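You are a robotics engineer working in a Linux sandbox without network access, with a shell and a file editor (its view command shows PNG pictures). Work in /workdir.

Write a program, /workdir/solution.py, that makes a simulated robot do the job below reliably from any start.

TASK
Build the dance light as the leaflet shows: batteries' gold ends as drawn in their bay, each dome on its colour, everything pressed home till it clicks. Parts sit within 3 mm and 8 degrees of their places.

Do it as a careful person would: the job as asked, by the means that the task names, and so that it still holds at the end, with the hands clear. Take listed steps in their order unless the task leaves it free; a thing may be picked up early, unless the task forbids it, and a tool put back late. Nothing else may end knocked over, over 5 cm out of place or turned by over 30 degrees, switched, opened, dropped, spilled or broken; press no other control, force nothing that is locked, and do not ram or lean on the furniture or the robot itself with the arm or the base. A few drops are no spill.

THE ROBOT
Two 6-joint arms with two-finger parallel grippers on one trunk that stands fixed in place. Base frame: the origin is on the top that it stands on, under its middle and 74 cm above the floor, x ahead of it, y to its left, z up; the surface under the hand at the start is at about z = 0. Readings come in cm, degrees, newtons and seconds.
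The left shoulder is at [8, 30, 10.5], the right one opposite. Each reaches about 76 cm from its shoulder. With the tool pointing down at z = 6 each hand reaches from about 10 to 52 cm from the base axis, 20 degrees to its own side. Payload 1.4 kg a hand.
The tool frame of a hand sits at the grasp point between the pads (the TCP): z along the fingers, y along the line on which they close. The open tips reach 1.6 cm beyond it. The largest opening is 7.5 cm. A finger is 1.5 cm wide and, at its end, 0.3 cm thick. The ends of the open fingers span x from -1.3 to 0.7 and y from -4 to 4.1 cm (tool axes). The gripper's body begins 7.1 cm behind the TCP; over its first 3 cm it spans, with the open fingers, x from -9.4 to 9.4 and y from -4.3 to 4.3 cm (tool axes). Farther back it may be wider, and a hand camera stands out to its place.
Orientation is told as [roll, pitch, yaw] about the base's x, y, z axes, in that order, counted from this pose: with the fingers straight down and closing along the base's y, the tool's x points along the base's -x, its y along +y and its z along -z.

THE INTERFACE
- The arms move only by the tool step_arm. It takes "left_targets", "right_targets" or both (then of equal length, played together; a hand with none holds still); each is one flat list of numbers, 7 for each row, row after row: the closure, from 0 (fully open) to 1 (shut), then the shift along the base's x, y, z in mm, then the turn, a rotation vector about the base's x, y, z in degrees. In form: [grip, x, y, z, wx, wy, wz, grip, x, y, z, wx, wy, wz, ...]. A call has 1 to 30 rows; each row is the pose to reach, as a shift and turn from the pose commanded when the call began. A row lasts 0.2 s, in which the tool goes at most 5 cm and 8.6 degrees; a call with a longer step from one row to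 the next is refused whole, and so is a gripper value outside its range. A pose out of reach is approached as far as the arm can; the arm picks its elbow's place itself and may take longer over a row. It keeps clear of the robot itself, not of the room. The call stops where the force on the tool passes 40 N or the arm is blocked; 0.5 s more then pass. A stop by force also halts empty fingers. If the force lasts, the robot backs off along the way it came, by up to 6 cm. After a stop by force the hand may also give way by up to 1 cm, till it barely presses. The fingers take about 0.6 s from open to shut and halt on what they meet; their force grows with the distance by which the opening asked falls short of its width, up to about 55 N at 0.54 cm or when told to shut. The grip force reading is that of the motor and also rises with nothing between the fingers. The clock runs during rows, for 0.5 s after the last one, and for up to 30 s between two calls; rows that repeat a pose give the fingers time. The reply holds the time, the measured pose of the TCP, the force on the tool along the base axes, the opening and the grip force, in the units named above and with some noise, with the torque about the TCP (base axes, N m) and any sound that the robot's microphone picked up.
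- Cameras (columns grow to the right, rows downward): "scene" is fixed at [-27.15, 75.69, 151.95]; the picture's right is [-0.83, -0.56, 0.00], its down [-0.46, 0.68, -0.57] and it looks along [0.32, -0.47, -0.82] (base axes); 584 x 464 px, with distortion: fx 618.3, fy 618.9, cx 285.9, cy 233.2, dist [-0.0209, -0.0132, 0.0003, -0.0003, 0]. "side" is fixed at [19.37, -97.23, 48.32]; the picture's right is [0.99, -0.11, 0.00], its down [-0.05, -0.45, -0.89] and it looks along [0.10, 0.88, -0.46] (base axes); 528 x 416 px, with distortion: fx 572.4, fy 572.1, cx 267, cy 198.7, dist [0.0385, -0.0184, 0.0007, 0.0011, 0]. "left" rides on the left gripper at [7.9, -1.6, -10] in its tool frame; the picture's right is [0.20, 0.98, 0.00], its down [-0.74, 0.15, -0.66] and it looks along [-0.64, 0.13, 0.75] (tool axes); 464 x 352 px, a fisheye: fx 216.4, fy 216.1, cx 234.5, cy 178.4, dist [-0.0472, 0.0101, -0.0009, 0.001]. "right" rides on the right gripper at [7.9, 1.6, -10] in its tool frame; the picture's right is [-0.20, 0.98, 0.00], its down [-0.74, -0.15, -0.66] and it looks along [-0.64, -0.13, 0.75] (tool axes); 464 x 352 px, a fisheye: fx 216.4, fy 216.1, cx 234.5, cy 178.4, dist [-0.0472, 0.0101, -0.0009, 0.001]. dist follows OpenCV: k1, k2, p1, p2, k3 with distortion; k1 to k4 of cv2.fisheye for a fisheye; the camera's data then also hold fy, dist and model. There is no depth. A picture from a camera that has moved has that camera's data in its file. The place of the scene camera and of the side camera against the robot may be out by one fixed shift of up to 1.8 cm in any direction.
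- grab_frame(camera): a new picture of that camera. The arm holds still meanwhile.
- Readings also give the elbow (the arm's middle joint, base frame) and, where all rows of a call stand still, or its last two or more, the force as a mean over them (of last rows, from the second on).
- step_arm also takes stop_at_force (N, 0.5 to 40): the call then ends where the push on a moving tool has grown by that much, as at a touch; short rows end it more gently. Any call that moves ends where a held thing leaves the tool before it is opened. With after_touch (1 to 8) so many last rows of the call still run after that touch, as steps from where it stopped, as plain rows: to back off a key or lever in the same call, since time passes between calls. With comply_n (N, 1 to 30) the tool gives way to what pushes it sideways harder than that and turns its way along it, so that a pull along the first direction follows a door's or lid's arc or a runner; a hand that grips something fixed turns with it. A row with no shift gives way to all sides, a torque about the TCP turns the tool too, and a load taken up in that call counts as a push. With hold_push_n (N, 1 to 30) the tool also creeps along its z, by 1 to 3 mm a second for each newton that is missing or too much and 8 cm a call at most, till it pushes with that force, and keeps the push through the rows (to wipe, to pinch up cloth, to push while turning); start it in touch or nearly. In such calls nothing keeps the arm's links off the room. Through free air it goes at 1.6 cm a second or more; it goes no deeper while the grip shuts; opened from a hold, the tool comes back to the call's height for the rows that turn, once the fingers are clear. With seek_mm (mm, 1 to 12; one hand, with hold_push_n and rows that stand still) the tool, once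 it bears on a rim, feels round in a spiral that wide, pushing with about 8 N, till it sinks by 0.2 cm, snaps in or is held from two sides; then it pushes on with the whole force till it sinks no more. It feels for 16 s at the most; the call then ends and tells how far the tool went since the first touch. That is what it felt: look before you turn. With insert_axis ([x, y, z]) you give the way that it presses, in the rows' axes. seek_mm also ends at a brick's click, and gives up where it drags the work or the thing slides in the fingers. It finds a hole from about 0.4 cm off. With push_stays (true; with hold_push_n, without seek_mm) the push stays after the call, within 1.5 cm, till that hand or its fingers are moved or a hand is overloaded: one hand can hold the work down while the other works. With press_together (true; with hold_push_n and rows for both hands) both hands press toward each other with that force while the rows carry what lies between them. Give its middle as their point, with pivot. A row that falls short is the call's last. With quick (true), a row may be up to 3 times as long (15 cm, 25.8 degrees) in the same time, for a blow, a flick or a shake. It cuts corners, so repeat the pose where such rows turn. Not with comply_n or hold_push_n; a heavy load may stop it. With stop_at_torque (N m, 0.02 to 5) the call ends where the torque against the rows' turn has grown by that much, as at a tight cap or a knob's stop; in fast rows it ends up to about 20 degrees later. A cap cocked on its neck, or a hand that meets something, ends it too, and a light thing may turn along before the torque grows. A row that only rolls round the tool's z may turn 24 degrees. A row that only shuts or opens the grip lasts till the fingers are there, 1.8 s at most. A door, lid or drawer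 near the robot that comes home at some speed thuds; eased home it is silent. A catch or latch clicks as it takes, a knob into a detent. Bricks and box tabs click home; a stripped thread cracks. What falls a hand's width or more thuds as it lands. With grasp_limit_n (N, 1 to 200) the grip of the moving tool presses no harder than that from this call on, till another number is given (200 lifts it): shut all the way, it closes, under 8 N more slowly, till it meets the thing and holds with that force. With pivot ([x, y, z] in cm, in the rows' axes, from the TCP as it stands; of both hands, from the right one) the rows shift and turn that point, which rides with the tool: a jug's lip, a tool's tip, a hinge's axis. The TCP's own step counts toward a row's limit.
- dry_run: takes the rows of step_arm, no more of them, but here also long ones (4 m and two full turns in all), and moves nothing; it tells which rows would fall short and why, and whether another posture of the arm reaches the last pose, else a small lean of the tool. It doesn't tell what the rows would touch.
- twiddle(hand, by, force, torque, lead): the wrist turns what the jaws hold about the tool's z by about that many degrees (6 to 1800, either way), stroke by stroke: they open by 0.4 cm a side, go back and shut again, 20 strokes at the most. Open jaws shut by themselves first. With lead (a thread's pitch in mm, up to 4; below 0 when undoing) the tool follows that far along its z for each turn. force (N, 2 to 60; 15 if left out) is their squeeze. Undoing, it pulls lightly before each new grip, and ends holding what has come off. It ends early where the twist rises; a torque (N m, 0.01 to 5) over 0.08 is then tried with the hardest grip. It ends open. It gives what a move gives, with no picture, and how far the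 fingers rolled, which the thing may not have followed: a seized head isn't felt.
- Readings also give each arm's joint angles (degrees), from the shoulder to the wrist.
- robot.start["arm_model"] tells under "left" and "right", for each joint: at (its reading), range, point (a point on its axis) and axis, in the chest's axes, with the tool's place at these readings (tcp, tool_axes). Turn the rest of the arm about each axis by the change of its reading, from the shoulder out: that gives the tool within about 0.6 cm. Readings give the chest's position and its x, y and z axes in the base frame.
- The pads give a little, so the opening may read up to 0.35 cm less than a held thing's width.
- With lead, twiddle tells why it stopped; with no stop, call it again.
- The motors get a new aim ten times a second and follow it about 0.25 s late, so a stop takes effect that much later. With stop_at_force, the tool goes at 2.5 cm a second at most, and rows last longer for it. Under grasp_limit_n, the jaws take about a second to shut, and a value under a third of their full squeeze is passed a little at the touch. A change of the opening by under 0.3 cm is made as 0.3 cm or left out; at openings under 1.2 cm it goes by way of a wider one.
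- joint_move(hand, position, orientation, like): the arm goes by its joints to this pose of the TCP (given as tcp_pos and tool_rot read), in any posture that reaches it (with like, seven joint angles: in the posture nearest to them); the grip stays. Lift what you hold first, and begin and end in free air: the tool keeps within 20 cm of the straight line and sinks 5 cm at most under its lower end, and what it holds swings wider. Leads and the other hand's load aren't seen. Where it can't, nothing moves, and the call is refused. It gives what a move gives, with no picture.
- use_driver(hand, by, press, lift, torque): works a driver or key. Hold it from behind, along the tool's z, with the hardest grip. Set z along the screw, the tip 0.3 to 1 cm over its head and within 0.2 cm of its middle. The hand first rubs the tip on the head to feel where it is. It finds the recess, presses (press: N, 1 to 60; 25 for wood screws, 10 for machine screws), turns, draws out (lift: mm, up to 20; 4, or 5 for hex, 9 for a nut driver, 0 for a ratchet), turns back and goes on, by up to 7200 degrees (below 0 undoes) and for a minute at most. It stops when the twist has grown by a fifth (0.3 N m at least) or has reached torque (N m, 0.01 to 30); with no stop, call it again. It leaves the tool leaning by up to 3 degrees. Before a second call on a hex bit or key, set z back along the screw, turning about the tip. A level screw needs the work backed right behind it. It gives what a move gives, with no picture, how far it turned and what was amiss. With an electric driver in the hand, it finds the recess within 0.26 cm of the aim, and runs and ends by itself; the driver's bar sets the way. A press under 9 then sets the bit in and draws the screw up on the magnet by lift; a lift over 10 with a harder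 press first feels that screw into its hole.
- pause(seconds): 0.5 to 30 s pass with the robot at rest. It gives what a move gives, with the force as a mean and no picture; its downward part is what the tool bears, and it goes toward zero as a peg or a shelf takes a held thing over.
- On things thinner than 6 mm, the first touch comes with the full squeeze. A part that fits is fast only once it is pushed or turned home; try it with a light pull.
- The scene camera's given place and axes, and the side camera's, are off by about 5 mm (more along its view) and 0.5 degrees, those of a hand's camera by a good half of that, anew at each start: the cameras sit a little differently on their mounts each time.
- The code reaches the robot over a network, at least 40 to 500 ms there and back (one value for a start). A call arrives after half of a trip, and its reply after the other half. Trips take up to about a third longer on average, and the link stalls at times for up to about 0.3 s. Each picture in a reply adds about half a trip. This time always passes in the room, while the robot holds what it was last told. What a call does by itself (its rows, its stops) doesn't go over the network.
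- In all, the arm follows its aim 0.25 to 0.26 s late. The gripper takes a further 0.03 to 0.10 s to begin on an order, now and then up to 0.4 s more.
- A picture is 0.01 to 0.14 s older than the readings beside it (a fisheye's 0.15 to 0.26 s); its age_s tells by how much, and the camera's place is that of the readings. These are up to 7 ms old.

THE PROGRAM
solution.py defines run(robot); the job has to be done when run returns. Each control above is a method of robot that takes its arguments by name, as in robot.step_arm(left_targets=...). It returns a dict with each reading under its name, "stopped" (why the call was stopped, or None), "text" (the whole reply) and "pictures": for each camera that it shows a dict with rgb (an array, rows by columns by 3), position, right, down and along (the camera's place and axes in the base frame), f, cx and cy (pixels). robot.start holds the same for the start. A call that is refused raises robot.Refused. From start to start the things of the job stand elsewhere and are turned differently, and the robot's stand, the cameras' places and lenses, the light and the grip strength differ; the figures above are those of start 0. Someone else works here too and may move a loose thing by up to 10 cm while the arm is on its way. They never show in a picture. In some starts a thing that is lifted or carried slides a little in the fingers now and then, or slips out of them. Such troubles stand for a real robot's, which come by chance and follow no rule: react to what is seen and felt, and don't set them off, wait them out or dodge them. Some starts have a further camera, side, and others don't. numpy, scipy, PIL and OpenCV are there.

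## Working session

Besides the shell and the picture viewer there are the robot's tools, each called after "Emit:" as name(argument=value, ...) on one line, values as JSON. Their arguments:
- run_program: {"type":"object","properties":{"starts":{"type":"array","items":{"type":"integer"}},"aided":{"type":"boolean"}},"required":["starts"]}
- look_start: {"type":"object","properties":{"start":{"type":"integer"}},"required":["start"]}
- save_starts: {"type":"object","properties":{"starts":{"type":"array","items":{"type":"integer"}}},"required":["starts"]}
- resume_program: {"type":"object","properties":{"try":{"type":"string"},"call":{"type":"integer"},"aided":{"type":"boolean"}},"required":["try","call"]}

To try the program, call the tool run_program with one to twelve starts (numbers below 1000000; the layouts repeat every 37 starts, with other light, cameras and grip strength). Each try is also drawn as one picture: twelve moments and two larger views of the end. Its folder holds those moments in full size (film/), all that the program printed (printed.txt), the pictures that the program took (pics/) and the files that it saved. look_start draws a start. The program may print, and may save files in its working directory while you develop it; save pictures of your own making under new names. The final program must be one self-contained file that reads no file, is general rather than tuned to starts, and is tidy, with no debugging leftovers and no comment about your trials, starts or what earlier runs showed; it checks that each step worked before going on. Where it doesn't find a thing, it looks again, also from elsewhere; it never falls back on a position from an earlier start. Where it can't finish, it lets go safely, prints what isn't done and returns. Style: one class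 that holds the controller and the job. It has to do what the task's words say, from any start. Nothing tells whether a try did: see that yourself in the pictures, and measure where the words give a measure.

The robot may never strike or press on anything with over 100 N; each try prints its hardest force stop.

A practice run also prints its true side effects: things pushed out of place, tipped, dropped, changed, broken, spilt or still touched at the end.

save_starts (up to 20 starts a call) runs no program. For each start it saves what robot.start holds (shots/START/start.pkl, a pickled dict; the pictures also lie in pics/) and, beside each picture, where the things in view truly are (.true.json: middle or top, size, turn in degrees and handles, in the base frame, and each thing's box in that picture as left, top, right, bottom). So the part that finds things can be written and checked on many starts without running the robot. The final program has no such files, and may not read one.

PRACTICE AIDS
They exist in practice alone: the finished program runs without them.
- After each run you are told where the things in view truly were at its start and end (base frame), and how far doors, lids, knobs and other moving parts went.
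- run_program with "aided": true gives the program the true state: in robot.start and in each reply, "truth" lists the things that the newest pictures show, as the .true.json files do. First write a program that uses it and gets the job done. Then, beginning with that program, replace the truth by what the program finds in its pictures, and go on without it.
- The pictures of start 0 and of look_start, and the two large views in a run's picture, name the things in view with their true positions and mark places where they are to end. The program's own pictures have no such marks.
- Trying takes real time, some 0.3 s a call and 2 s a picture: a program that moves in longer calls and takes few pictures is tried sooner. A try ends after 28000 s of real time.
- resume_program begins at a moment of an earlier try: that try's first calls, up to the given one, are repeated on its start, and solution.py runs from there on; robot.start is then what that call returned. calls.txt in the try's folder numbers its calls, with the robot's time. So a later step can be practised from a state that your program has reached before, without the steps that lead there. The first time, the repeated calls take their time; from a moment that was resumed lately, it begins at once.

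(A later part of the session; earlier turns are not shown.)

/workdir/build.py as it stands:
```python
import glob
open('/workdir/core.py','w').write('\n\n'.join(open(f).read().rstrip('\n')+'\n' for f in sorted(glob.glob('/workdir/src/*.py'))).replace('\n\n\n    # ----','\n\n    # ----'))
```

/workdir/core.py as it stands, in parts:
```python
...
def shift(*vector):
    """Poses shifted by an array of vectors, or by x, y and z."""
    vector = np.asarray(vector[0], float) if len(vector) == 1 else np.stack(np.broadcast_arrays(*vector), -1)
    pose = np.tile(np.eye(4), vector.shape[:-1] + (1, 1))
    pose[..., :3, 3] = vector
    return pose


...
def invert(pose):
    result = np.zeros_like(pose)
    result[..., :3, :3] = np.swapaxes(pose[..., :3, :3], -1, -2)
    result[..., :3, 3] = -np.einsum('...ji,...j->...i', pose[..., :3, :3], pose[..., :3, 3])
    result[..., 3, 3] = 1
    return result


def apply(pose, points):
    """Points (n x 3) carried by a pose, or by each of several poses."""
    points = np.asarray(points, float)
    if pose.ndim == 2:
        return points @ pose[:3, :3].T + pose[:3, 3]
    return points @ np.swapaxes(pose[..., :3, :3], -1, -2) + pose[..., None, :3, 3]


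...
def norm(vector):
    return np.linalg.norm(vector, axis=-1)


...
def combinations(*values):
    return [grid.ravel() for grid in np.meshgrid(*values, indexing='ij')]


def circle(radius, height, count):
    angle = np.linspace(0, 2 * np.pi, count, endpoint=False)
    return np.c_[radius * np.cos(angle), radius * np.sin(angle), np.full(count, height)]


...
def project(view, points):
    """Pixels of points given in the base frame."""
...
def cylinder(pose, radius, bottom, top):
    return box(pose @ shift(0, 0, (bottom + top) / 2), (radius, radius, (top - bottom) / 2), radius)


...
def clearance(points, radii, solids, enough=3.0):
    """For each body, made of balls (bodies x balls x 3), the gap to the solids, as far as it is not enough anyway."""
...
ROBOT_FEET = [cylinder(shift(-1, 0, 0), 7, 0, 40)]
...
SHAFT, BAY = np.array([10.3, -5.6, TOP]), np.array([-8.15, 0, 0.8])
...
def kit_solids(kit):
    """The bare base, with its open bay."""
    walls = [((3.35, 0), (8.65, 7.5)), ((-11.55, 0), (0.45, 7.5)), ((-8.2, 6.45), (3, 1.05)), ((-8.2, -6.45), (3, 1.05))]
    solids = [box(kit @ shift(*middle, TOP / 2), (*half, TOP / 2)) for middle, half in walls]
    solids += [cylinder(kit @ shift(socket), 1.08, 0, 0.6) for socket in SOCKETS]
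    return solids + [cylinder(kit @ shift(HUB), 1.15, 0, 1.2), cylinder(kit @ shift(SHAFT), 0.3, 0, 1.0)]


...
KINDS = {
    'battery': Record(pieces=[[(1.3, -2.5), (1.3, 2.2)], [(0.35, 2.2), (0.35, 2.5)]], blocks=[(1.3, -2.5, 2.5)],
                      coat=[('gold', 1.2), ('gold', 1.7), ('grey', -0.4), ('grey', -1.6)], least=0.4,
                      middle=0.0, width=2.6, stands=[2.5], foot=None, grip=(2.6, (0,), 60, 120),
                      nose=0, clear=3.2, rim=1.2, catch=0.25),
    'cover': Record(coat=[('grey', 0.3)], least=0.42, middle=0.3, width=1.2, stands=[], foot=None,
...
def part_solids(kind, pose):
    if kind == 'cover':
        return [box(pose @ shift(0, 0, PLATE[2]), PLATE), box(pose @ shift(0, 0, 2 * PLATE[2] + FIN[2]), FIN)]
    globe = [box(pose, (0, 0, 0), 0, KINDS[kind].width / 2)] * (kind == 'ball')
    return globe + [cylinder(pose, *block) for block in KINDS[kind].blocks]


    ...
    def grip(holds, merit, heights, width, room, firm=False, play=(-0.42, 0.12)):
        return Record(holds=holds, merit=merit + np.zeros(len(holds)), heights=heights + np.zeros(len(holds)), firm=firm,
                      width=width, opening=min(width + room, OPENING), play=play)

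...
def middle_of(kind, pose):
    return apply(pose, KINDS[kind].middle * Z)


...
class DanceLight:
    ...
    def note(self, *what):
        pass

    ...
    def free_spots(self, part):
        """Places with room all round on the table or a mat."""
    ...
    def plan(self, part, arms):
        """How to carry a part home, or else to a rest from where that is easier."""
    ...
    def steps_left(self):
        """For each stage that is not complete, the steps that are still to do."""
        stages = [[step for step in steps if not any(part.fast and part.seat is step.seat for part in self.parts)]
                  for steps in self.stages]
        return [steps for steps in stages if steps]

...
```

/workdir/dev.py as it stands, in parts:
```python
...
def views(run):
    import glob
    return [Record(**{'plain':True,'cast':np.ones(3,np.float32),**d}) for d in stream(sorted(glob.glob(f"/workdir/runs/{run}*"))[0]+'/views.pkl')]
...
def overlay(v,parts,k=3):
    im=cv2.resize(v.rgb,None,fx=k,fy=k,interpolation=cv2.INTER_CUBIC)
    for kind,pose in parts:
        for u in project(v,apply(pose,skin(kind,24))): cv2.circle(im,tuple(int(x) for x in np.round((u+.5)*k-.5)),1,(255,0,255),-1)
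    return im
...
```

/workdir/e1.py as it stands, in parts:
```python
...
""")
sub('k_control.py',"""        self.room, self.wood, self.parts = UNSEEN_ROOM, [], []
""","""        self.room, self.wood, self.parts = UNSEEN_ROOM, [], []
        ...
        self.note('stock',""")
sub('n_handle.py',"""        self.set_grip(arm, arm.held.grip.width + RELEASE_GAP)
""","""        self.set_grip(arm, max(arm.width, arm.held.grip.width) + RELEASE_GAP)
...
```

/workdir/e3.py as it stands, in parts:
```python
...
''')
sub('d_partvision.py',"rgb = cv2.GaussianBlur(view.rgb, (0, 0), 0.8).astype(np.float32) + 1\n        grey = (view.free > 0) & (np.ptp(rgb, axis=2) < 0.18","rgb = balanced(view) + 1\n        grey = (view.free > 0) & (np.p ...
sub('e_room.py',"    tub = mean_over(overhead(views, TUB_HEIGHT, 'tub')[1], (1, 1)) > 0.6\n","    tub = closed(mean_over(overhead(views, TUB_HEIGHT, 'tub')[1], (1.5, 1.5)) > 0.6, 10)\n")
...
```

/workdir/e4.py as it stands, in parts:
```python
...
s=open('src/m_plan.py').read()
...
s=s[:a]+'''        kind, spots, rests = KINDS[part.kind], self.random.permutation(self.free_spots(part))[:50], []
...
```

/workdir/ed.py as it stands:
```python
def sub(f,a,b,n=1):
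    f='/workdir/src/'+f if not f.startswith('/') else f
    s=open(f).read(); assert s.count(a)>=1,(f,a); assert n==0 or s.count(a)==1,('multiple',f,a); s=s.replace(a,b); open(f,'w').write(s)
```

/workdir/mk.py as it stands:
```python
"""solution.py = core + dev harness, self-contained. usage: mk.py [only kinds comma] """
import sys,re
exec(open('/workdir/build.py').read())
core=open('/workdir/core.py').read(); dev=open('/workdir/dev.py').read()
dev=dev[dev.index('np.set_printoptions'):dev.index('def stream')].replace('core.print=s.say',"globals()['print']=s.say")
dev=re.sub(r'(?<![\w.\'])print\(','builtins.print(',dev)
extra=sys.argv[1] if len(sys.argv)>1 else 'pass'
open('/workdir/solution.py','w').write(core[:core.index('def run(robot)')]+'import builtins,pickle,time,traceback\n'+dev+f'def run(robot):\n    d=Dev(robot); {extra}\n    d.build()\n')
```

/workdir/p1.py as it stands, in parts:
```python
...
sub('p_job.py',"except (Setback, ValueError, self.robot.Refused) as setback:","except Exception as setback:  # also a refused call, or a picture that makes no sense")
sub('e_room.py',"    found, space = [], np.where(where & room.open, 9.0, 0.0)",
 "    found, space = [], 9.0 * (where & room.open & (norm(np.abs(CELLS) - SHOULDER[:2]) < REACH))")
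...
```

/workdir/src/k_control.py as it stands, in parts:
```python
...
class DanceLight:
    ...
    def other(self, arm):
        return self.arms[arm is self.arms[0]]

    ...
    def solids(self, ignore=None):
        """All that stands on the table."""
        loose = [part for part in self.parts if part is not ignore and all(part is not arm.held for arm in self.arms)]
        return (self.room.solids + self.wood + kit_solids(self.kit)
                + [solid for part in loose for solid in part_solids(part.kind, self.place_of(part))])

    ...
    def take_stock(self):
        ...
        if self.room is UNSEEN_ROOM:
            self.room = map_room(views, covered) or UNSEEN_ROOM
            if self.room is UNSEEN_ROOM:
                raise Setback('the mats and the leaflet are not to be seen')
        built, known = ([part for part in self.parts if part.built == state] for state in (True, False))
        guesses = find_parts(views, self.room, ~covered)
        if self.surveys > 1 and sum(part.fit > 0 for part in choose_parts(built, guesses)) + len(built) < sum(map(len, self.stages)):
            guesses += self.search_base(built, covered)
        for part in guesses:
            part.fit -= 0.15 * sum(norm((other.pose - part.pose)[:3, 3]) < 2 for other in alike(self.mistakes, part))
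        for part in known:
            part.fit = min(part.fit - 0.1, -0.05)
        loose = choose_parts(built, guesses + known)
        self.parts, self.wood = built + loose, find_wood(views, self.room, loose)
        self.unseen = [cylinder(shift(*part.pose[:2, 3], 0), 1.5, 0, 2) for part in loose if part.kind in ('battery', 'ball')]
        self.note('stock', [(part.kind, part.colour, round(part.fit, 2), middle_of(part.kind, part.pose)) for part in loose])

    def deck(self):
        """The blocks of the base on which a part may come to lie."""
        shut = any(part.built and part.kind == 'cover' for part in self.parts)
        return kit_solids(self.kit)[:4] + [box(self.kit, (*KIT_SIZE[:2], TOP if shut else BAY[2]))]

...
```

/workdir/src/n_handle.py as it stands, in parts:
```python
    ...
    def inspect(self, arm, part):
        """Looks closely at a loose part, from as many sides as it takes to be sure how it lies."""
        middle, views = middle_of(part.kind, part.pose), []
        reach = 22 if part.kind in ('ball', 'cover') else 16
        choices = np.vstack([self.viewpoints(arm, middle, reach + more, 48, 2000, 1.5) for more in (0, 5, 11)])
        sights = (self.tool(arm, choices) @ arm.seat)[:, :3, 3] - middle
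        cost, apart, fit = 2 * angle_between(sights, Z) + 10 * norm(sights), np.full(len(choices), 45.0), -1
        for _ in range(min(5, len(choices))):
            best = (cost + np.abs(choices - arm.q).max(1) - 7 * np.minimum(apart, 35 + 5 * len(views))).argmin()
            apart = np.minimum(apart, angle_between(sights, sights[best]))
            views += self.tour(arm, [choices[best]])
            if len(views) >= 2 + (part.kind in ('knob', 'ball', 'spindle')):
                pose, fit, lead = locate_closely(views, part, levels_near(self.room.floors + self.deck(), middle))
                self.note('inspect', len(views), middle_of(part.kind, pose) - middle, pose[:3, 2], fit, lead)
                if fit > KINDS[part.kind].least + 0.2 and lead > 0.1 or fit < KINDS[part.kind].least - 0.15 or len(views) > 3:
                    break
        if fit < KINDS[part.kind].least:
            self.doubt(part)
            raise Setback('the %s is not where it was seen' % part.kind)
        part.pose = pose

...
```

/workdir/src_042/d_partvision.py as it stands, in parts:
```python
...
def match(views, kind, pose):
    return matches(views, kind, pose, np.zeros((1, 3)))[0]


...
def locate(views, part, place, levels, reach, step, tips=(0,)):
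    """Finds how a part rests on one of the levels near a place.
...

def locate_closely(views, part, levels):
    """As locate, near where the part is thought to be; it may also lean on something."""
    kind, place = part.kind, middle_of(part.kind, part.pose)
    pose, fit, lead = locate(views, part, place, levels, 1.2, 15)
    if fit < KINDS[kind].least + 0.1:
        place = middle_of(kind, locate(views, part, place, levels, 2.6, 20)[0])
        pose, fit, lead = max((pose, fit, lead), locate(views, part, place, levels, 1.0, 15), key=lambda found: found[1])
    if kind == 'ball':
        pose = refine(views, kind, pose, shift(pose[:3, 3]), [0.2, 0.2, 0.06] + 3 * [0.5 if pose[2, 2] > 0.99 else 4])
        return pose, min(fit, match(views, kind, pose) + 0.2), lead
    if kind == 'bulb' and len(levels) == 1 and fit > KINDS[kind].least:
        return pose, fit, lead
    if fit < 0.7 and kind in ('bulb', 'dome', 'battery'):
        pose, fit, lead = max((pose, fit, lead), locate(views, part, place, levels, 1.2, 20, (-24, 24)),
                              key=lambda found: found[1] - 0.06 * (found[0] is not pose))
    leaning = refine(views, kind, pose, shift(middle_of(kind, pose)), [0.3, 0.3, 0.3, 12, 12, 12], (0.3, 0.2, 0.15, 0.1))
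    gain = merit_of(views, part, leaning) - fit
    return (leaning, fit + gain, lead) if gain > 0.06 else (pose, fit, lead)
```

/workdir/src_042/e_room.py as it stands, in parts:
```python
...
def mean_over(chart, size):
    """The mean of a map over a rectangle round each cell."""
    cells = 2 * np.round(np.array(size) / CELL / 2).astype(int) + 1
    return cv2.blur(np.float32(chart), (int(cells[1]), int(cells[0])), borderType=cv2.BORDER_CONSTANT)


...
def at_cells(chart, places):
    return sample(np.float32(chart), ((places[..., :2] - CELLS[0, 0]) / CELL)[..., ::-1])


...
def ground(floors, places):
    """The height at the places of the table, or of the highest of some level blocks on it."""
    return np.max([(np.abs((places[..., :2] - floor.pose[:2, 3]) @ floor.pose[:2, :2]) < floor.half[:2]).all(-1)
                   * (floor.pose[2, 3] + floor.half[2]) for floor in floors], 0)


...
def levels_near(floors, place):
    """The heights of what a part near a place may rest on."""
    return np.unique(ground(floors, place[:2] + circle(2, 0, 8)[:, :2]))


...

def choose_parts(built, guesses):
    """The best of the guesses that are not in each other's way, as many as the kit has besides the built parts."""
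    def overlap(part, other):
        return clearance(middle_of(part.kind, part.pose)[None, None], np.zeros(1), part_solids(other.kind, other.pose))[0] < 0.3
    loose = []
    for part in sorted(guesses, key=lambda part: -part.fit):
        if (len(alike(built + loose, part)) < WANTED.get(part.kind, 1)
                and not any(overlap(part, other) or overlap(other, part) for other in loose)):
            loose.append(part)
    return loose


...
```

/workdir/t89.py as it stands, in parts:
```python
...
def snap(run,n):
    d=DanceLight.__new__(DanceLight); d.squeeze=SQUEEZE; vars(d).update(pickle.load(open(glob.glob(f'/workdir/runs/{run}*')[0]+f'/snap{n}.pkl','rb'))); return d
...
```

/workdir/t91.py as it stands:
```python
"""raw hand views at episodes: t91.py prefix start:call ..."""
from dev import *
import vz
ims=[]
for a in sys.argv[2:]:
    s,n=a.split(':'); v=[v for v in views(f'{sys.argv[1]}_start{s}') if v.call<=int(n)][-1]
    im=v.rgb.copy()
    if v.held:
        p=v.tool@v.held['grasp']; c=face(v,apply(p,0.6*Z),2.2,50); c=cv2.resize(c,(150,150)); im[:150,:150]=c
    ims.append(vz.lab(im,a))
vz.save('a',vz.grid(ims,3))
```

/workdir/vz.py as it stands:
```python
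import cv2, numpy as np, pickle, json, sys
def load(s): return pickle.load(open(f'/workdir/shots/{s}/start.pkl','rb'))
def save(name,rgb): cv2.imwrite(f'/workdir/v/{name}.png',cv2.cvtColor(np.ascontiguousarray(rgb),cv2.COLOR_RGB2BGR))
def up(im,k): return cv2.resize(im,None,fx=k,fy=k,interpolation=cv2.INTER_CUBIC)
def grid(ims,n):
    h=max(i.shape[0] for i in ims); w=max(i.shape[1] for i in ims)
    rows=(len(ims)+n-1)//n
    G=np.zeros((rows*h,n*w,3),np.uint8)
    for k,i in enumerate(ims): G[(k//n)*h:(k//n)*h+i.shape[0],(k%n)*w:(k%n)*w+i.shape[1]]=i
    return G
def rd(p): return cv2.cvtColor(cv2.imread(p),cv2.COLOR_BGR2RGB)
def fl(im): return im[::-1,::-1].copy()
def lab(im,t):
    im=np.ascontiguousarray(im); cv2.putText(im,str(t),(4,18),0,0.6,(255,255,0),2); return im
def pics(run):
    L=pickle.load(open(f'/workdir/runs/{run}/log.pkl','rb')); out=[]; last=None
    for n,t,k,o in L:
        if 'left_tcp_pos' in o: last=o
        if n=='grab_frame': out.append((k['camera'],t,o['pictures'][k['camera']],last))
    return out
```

View /workdir/v/a.png

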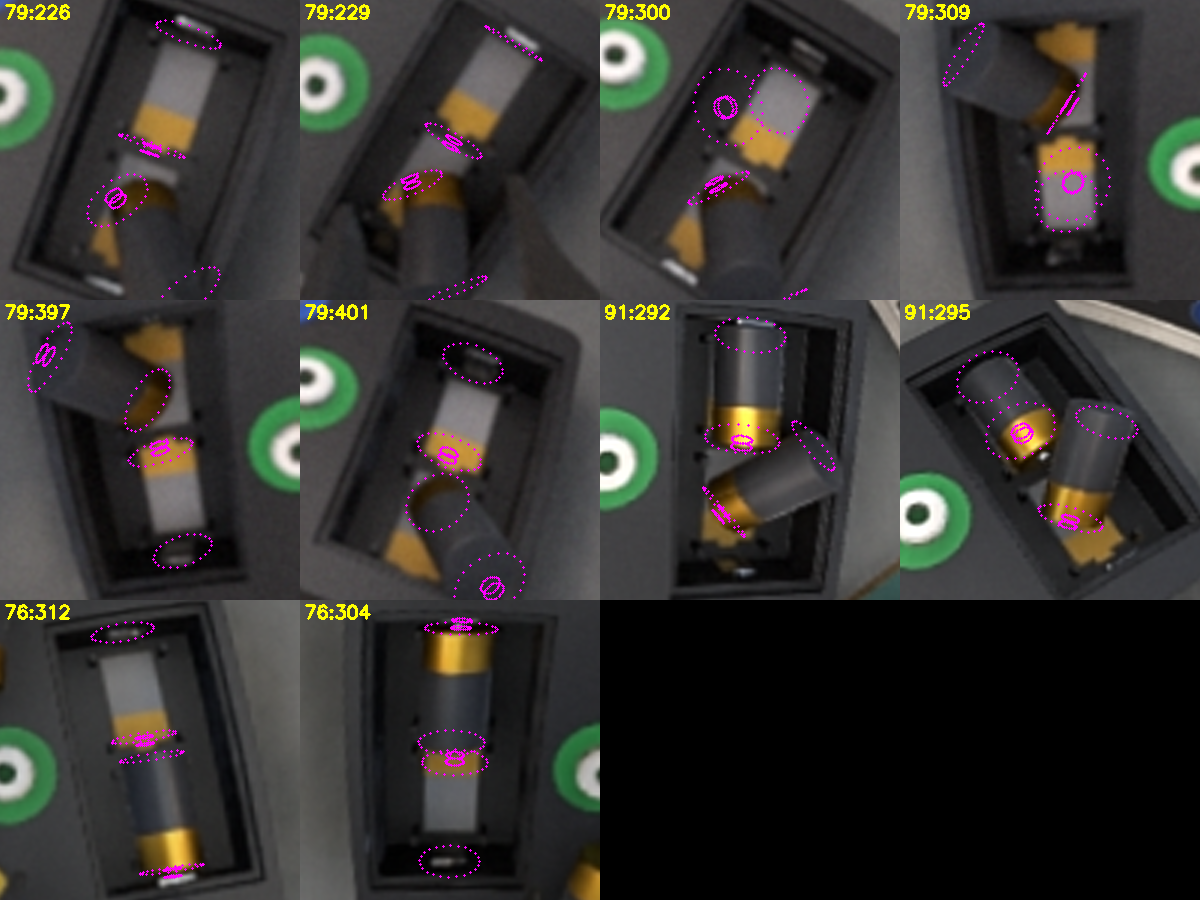

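```bash
cd /workdir; cat > e2.py <<'E'
from ed import sub
sub('d_partvision.py',"""    if fit < 0.7 and kind in ('bulb', 'dome', 'battery'):
        pose, fit, lead = max((pose, fit, lead), locate(views, part, place, levels, 1.2, 20, (-24, 24)),
                              key=lambda found: found[1] - 0.06 * (found[0] is not pose))
""","""    if fit < 0.7 and kind in ('bulb', 'dome', 'battery'):
        pose, fit, lead = max((pose, fit, lead), locate(views, part, place, levels, 1.2, 20, (-24, 24)),
                              key=lambda found: found[1] - 0.06 * (found[0] is not pose))
    if fit < KINDS[kind].least + 0.1 and kind == 'battery':  # it may stand in its bay and lean on the rim
        steep = locate(views, part, middle_of(kind, part.pose), levels[:1], 2.0, 15, (-50, -33, 33, 50))
        pose, fit, lead = max((pose, fit, lead), steep, key=lambda found: found[1])
""")
sub('k_control.py',"""        for part in guesses:
            part.fit -= 0.1
        return guesses
""","""        for part in guesses:
            part.fit -= 0.1
        return [part for part in guesses if not intrudes(part, taken + kit_solids(self.kit)[4:])]
""")
sub('e_room.py','''def choose_parts(built, guesses):
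    """The best of the guesses that are not in each other's way, as many as the kit has besides the built parts."""
    def overlap(part, other):
        return clearance(middle_of(part.kind, part.pose)[None, None], np.zeros(1), part_solids(other.kind, other.pose))[0] < 0.3
    loose = []
''','''def intrudes(part, solids):
    """Whether a part's middle is inside the solids, or all but."""
    return clearance(middle_of(part.kind, part.pose)[None, None], np.zeros(1), solids)[0] < 0.3


def choose_parts(built, guesses):
    """The best of the guesses that are not in each other's way, as many as the kit has besides the built parts."""
    def overlap(part, other):
        return intrudes(part, part_solids(other.kind, other.pose))
    loose = []
''')
E
python3 e2.py; python3 build.py; cat > t97.py <<'E'
from t89 import *
import vz,re
ims=[]
for run,a,b,loc in (('042_start79',325,331,(-9.3,3.0,2.1)),('042_start79',233,243,(-8,-2.5,2.1)),('042_start79',233,243,(-9.3,3.0,2.1)),('042_start91',300,313,(-9.13,1.32,2.08)),('042_start91',453,464,(-9.13,1.32,2.08))):
    ns=sorted(int(re.search(r'snap(\d+)',f).group(1)) for f in glob.glob(f'/workdir/runs/{run}/snap*'))
    d=snap(run,[n for n in ns if n>=b][0])
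    V=[v for v in views(run) if a<=v.call<=b]
    place=apply(d.kit,np.array(loc))
    part=Record(kind='battery',colour=None,pose=shift(place))
    lv=levels_near(d.room.floors+d.deck(),place)
    t=time.time(); p,f,l=locate_closely(V,part,lv)
    print(run,a,len(V),lv,round(f,2),round(match(V,'battery',p),2),round(l,2),apply(invert(d.kit),p[:3,3]),p[:3,2],round(time.time()-t,1))
    for v in (V+V)[:3]:
        im=overlay(v,[('battery',p)],2); u=project(v,p[:3,3])*2; x,y=[int(np.clip(c-130,0,s-260)) for c,s in zip(u,im.shape[1::-1])]
        ims.append(vz.lab(np.ascontiguousarray(im[y:y+260,x:x+260]),f'{run[-2:]}:{v.call}'))
    if f>.3:
        part.pose=p; part.built=part.fast=False; part.seat=[s for s in d.stages[0] if s.seat[1,3]>0][0].seat
        d.parts=[q for q in d.parts if not(q.kind=='battery' and not q.built)]+[part]; d.unseen=[]
        pl=d.plan(part,d.arms); print('   plan',pl.arm.name,round(pl.score,1),pl.grip.width,pl.grip.firm,pl.take[:3,2],pl.rest is None)
vz.save('a',vz.grid(ims,3))
E
export OMP_NUM_THREADS=1; python3 t97.py &
cat > t98.py <<'E'
from t89 import *
import re
def old(self,part):
    places = np.stack(combinations(np.arange(12, 48, 2.0), np.arange(-50, 51, 2.0)), 1)
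    spots = np.c_[places, ground(self.room.floors, places)]
    size = 6.5 if part.kind in ('ball', 'cover', 'spindle') else 4.5
    around = spots[:, None] + np.vstack([circle(size, 0, 12), circle(size / 2, 0, 7), circle(0, 0, 1)])
    even = (ground(self.room.floors, around) == spots[:, 2:]) & (at_cells(mean_over(self.room.open, (9, 9)), around) > 0.7)
    return spots[even.all(1) & (clearance(around + 0.5 * Z, np.zeros(20), self.solids(part) + ROBOT_FEET) > 0.45)]
for run in sorted(glob.glob('/workdir/runs/04[12]_*')):
    run=run.split('/')[-1]
    ns=sorted(int(re.search(r'snap(\d+)',f).group(1)) for f in glob.glob(f'/workdir/runs/{run}/snap*'))
    if not ns: continue
    d0=snap(run,ns[0]); out=[]; seen=set()
    un=[cylinder(shift(*p.pose[:2,3],0),1.5,0,2) for p in d0.parts if p.kind in('battery','ball')]
    for n in ns:
        d=snap(run,n); d.unseen=un; L=DanceLight.steps_left(d)
        if not L or L[0][0].kind in seen: continue
        k=L[0][0].kind; seen.add(k)
        P=[p for p in d.parts if p.kind==k and not p.built]
        if P: out.append(f'{k[:3]} {len(old(d,P[0]))}>{len(d.free_spots(P[0]))}')
    print(run[-3:],' '.join(out))
E
python3 t98.py; wait
```

```text
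100 bat 104>107 cov 31>37 bul 111>115 dom 126>135 kno 122>147 spi 54>64 bal 54>64
t73 bat 129>133 cov 53>51 bul 140>139 dom 154>146 kno 210>204 spi 107>94 bal 114>99
t74 bat 151>158 cov 73>73 bul 179>174 dom 170>177 kno 189>196 spi 90>89 bal 103>94
t77 bat 121>128 cov 40>37 bul 140>139 dom 145>140 kno 178>176 spi 76>67 bal 83>71
t78 bat 111>114 cov 42>46 bul 121>128 dom 136>143 kno 169>176 spi 73>67 bal 79>68
t80 bat 66>86 cov 24>28 bul 86>95 dom 91>101 kno 131>141 spi 52>52 bal 60>57
t83 bat 129>140 cov 40>36 bul 156>155 dom 157>157 kno 180>182 spi 70>57 bal 78>61
t84 bat 126>137 cov 37>35 bul 144>141 dom 141>153 kno 144>157 spi 53>53 bal 54>55
t85 bat 60>84 cov 21>24 bul 75>97 dom 79>105 kno 96>128 spi 34>44 bal 50>48
t86 bat 138>143 cov 56>56 bul 151>146 dom 150>153 kno 170>170 spi 73>73 bal 82>75
t87 bat 148>163 cov 66>70 bul 170>176 dom 165>182 kno 186>207 spi 85>88 bal 87>88
t88 bat 105>109 cov 31>30 bul 127>122 dom 120>123 kno 148>154 spi 59>61 bal 61>63
t75 bat 161>174 cov 53>62 bul 167>177 dom 181>189 kno 207>221 spi 85>96 bal 87>99
t76 bat 142>150 cov 51>56 bul 147>155 dom 169>177 kno 188>196 spi 81>78 bal 95>82
t79 bat 120>123
t81 bat 127>131 cov 48>41 bul 150>143 dom 146>150 kno 195>202 spi 86>82 bal 86>82
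t82 bat 170>186 cov 88>98 bul 178>192 dom 200>208 kno 216>231 spi 122>125 bal 129>130
t89 bat 161>171 cov 69>67 bul 179>177 dom 172>179 kno 180>192 spi 76>83 bal 88>90
t90 bat 97>116 cov 26>25 bul 108>123 dom 117>146 kno 156>191 spi 63>76 bal 66>80
t91 bat 125>132
t92 bat 125>130 cov 32>33 bul 131>134
t93 bat 67>71 cov 22>18 bul 81>83 dom 104>98 kno 123>130 spi 56>46
t94 bat 151>156 cov 52>55 bul 171>165 dom 182>175 kno 196>202 spi 86>91 bal 92>98
t95 bat 103>122 cov 28>43 bul 119>127 dom 128>138 kno 143>166 spi 62>70 bal 62>70
042_start79 325 2 [0.8 4. ] 0.35 0.57 0.11 [-9.23  3.16  3.19] [-0.04  0.74 -0.67] 5.5
   plan left 5.8 2.6 True [ 0.03 -0.53 -0.85] False
042_start79 233 3 [0.8] 0.18 0.26 0.18 [-7.65 -2.5   2.05] [-0.52 -0.85  0.  ] 5.9
042_start79 233 3 [0.8 4. ] 0.27 0.42 0.15 [-9.42  3.09  2.3 ] [-0.12  0.91 -0.41] 7.9
042_start91 300 4 [0.8 4. ] 0.29 0.45 0.21 [-8.69  1.23  3.47] [-0.63 -0.15 -0.76] 9.1
042_start91 453 3 [0.8 4. ] 0.31 0.31 0.16 [-8.66  2.93  2.13] [-1.   -0.09  0.  ] 6.4
   plan right 2.9 2.6 True [ 0.19 -0.19 -0.96] False
```

View /workdir/v/a.png

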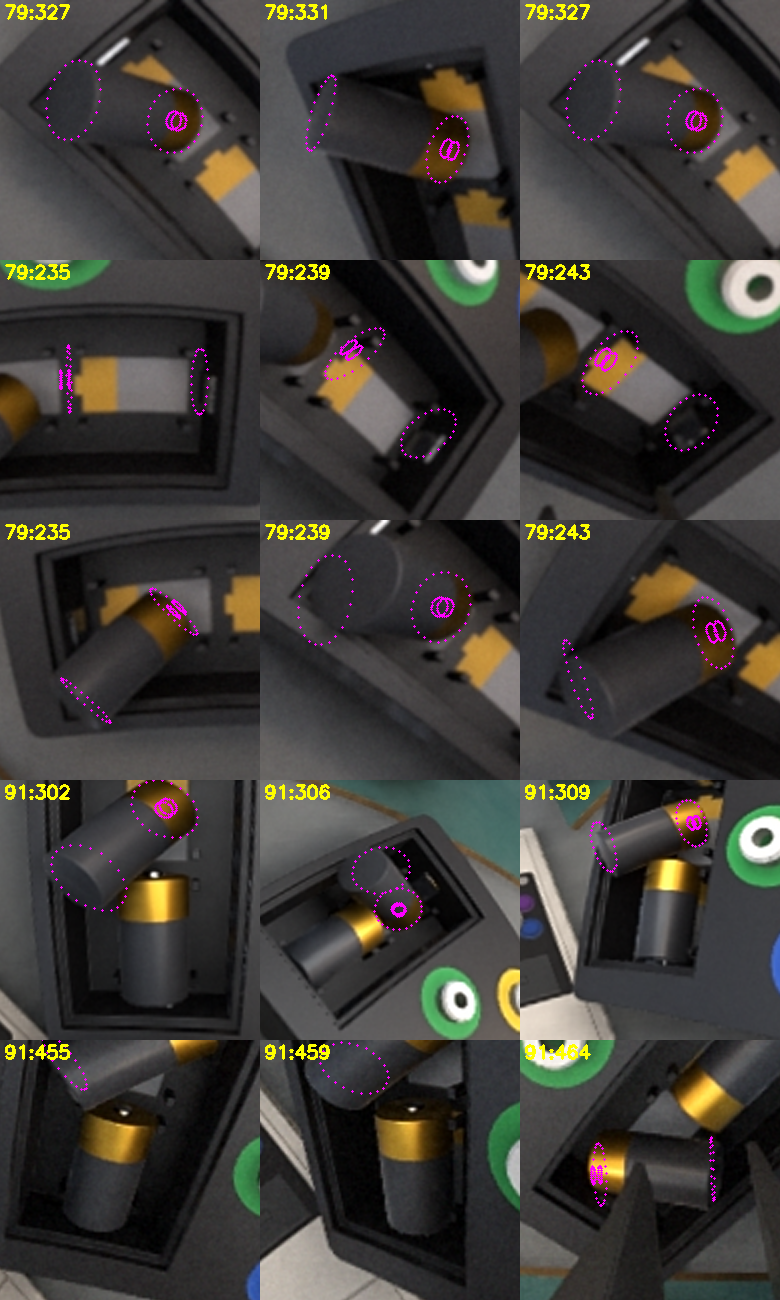

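```bash
cd /workdir; cat > e3.py <<'E'
from ed import sub
sub('d_partvision.py',"""    if fit < KINDS[kind].least + 0.1 and kind == 'battery':  # it may stand in its bay and lean on the rim
        steep = locate(views, part, middle_of(kind, part.pose), levels[:1], 2.0, 15, (-50, -33, 33, 50))
        pose, fit, lead = max((pose, fit, lead), steep, key=lambda found: found[1])
""","")
sub('d_partvision.py','''def locate_closely(views, part, levels):''','''def locate_in_bay(views, part):
    """As locate, for a battery that stands in its bay and leans on the rim; its lower end is hardly to be seen."""
    pose, fit, lead = locate(views, part, middle_of(part.kind, part.pose), BAY[2:], 2.0, 15, (-50, -33, 33, 50))
    return pose, fit + 0.13, lead


def locate_closely(views, part, levels):''')
sub('n_handle.py',"""middle))
                self.note('inspect',""","""middle))
                if part.kind == 'battery' and norm((middle - apply(self.kit, BAY))[:2]) < 5:
                    pose, fit, lead = max((pose, fit, lead), locate_in_bay(views, part), key=lambda found: found[1])
                self.note('inspect',""")
E
python3 e3.py; ls runs/042_start91 runs/042_start79 | grep snap | tr '\n' ' '; echo; sed -n 30,36p runs/042_start91/log.txt | cut -c1-400
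```

```text
snap1031.pkl snap1050.pkl snap1131.pkl snap1148.pkl snap1183.pkl snap125.pkl snap1267.pkl snap1293.pkl snap1334.pkl snap1412.pkl snap1427.pkl snap1463.pkl snap1553.pkl snap1570.pkl snap161.pkl snap1610.pkl snap1699.pkl snap1716.pkl snap1752.pkl snap1771.pkl snap1847.pkl snap1871.pkl snap1986.pkl snap2214.pkl snap2467.pkl snap247.pkl snap324.pkl snap335.pkl snap571.pkl snap672.pkl snap687.pkl snap833.pkl snap853.pkl snap893.pkl snap977.pkl snap994.pkl snap1019.pkl snap1102.pkl snap1121.pkl snap1157.pkl snap1232.pkl snap1253.pkl snap1265.pkl snap127.pkl snap1369.pkl snap1388.pkl snap1532.pkl snap1545.pkl snap1581.pkl snap164.pkl snap1657.pkl snap1680.pkl snap1724.pkl snap1800.pkl snap1820.pkl snap1859.pkl snap1929.pkl snap1950.pkl snap1964.pkl snap2039.pkl snap2051.pkl snap2106.pkl snap2118.pkl snap2161.pkl snap2196.pkl snap2203.pkl snap2214.pkl snap230.pkl snap2321.pkl snap2401.pkl snap2477.pkl snap2495.pkl snap2573.pkl snap2585.pkl snap2665.pkl snap2677.pkl snap2688.pkl snap2765.pkl snap2777.pkl snap383.pkl snap403.pkl snap452.pkl snap530.pkl snap551.pkl snap630.pkl snap640.pkl snap743.pkl snap764.pkl snap891.pkl snap904.pkl 
[216 384s] shut 2.46 [-0.06 -0.05  0.77]
[220 392s] DROP battery 1 [-5.83  1.67  8.72] [37.96 -2.4   8.72]
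[222 395s] Setback: DROP battery
[299 544s] stock bulb:0.53@29,24 cover:0.52@24,36 bulb:0.43@47,23 bulb:0.42@27,29 knob:0.41@45,-27 yellow:0.41@42,-37 red:0.4@32,-33 bulb:0.4@34,33 blue:0.37@35,-28 bulb:0.34@36,27 purple:0.33@15,-17 orange:0.31@16,-25 green:0.25@21,-22 spindle:0.22@35,-23 ball:0.18@41,-18 bulb:0.1@29,42 battery:-0.08@42,-1
[299 544s] ===== battery None [-8.15  2.53  2.1 ] [42.39 -0.59  2.05]
[306 584s] inspect 2 [-1.51  0.73  0.13] [-0.43 -0.8   0.41] 0.28 0.18
[309 590s] inspect 3 [-0.18  0.18  0.03] [-0.54 -0.84  0.01] 0.29 0.29
```

```bash
cd /workdir; python3 mk.py "d.limit=1500; d.only=('battery',); d.resume=('042_start91',230)"; grep -n "Setback\|^\[2[2-4]" runs/042_start79/log.txt | head -3 | cut -c1-100
```

```text
23:[153 308s] Setback: DROP battery
24:[232 476s] stock bulb:0.51@43,10 cover:0.51@27,26 bulb:0.46@46,32 bulb:0.46@36,15 red:0.4@53,-40 
25:[232 476s] ===== battery None [-8.15 -2.53  2.1 ] [31.56 -7.18  2.21]
```

Emit:
resume_program(try="042_start91", call=230)

```text
start 91: the program ran to its end; ended at 735 s after 159 calls; force stops 0; side effects: none; picture: runs/043_start91/film.png
truly, at the start (base frame, cm): dance light base middle [33.0, 2.0, 2.6], turned 141.0 degrees; battery middle [20.5, 28.2, 2.1], turned -90.0 degrees; battery middle [20.5, 22.6, 2.1], turned -90.0 degrees; battery cover middle [23.0, 36.0, 1.7], turned -90.0 degrees; led bulb middle [33.3, 32.7, 1.5], turned 165.0 degrees; led bulb middle [46.3, 22.7, 0.7], turned -36.0 degrees; led bulb middle [27.7, 23.8, 1.5], turned -151.0 degrees; led bulb middle [27.8, 41.7, 0.7], turned -169.0 degrees; led bulb middle [26.6, 28.8, 1.5], turned 124.0 degrees; led bulb middle [34.9, 26.7, 1.5], turned 156.0 degrees; red dome middle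 [30.2, -33.4, 2.2], turned 162.0 degrees; orange dome middle [14.5, -26.0, 1.4], turned 31.0 degrees; yellow dome middle [40.7, -37.7, 1.4], turned -65.0 degrees; green dome middle [19.9, -22.9, 2.2], turned -5.0 degrees; blue dome middle [33.5, -28.3, 2.2], turned -24.0 degrees; purple dome middle [13.3, -16.9, 1.4], turned 60.0 degrees
truly, at the end (base frame, cm): dance light base middle [33.0, 2.0, 2.6], turned 141.0 degrees; battery middle [37.7, -5.1, 2.1], turned -38.0 degrees; battery middle [40.9, -1.1, 2.2], turned 141.0 degrees; battery cover middle [23.0, 36.0, 1.7], turned -90.0 degrees; led bulb middle [33.3, 32.7, 1.5], turned 165.0 degrees; led bulb middle [46.3, 22.7, 0.7], turned -36.0 degrees; led bulb middle [27.7, 23.8, 1.5], turned -151.0 degrees; led bulb middle [27.8, 41.7, 0.7], turned -169.0 degrees; led bulb middle [26.6, 28.8, 1.5], turned 124.0 degrees; led bulb middle [34.9, 26.7, 1.5], turned 156.0 degrees; red dome middle [30.2, -33.4, 2.2], turned 162.0 degrees; orange dome middle [14.5, -26.0, 1.4], turned 31.0 degrees; yellow dome middle [40.7, -37.7, 1.4], turned -65.0 degrees; green dome middle [19.9, -22.9, 2.2], turned -5.0 degrees; blue dome middle [33.5, -28.3, 2.2], turned -24.0 degrees; purple dome middle [13.3, -16.9, 1.4], turned 60.0 degrees
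[159] The dance light is built.
```

```bash
cd /workdir; cut -c1-170 runs/043_start91/log.txt; python3 t91.py 043 91:60 91:90 91:120 91:135 91:150 91:159
```

```text
[27 441s] kit left [ 0.07  0.02  0.05 -0.18  0.18 -0.14] [ 32.22   4.27 141.58]
[71 543s] stock bulb:0.51@29,24 cover:0.5@24,36 knob:0.44@45,-27 bulb:0.43@47,23 bulb:0.41@27,29 yellow:0.41@42,-37 red:0.41@32,-33 bulb:0.39@34,33 blue:0.35@35,-28 orang
[71 543s] ===== battery None [-8.15  2.53  2.1 ] [40.72 -4.24  2.15]
[79 583s] inspect 2 [-0.11  0.29  1.19] [-0.83 -0.12 -0.55] 0.58 0.27
[84 596s] inspect 3 [-0.22  0.28  1.33] [-0.65 -0.06 -0.76] 0.48 0.15
[87 606s] inspect 4 [-0.07  0.32  1.09] [-0.82 -0.11 -0.57] 0.61 0.28
[87 606s] plan right [18.   0.   1.3] 4.55 2.6 [ 0.56  0.07 -0.82] [ 0. -0. -1.] [ 58.66  14.83 110.57  59.9   90.48  89.14]
[92 625s] hover [-0.14 -0.02 -0.04] 0.6 -0.0 0.6 0.6
[98 633s] shut 2.44 [ 0.08 -0.01  1.34]
[115 661s] inspect 2 [-0.05 -0.15  0.02] [-0.87  0.5  -0.  ] 0.61 0.28
[115 661s] plan right True 7.28 2.6 [ 0.15 -0.09 -0.98] [ 0.11  0.14 -0.98] [ 36.69  35.76  78.05  61.66  88.07 -14.12]
[120 669s] hover [-0.    0.1   0.02] 0.7 -0.04 0.7 0.7
[125 678s] shut 2.49 [0.12 0.01 0.99]
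[134 690s] held [0.02 0.04 0.  ] 1.05 0.66 2.49
[137 698s] peck [ 0.  0. -0.] [-0.09 -0.25  0.02] 4.2 0.89 0.1
[138 700s] snap battery None
[138 700s] press 18 [ 0.03 -0.1  -0.05] [ 0.4  0.9 22.3] True None
[155 730s] review battery None [0.57 0.39]
[155 730s] review bulb None []
[155 730s] review cover None []
[155 730s] review knob None [0.42]
[155 730s] review bulb None []
[155 730s] review bulb None []
[155 730s] review dome yellow [0.79 0.82]
[155 730s] review dome red [0.83]
[155 730s] review bulb None []
[155 730s] review dome blue []
[155 730s] review dome orange []
[155 730s] review dome purple []
[155 730s] review bulb None []
[155 730s] review dome green [0.74]
[155 730s] review ball None [0.74 0.92]
[155 730s] review bulb None []
[155 730s] review battery None [0.59 0.39]
[159 735s] The dance light is built.
```

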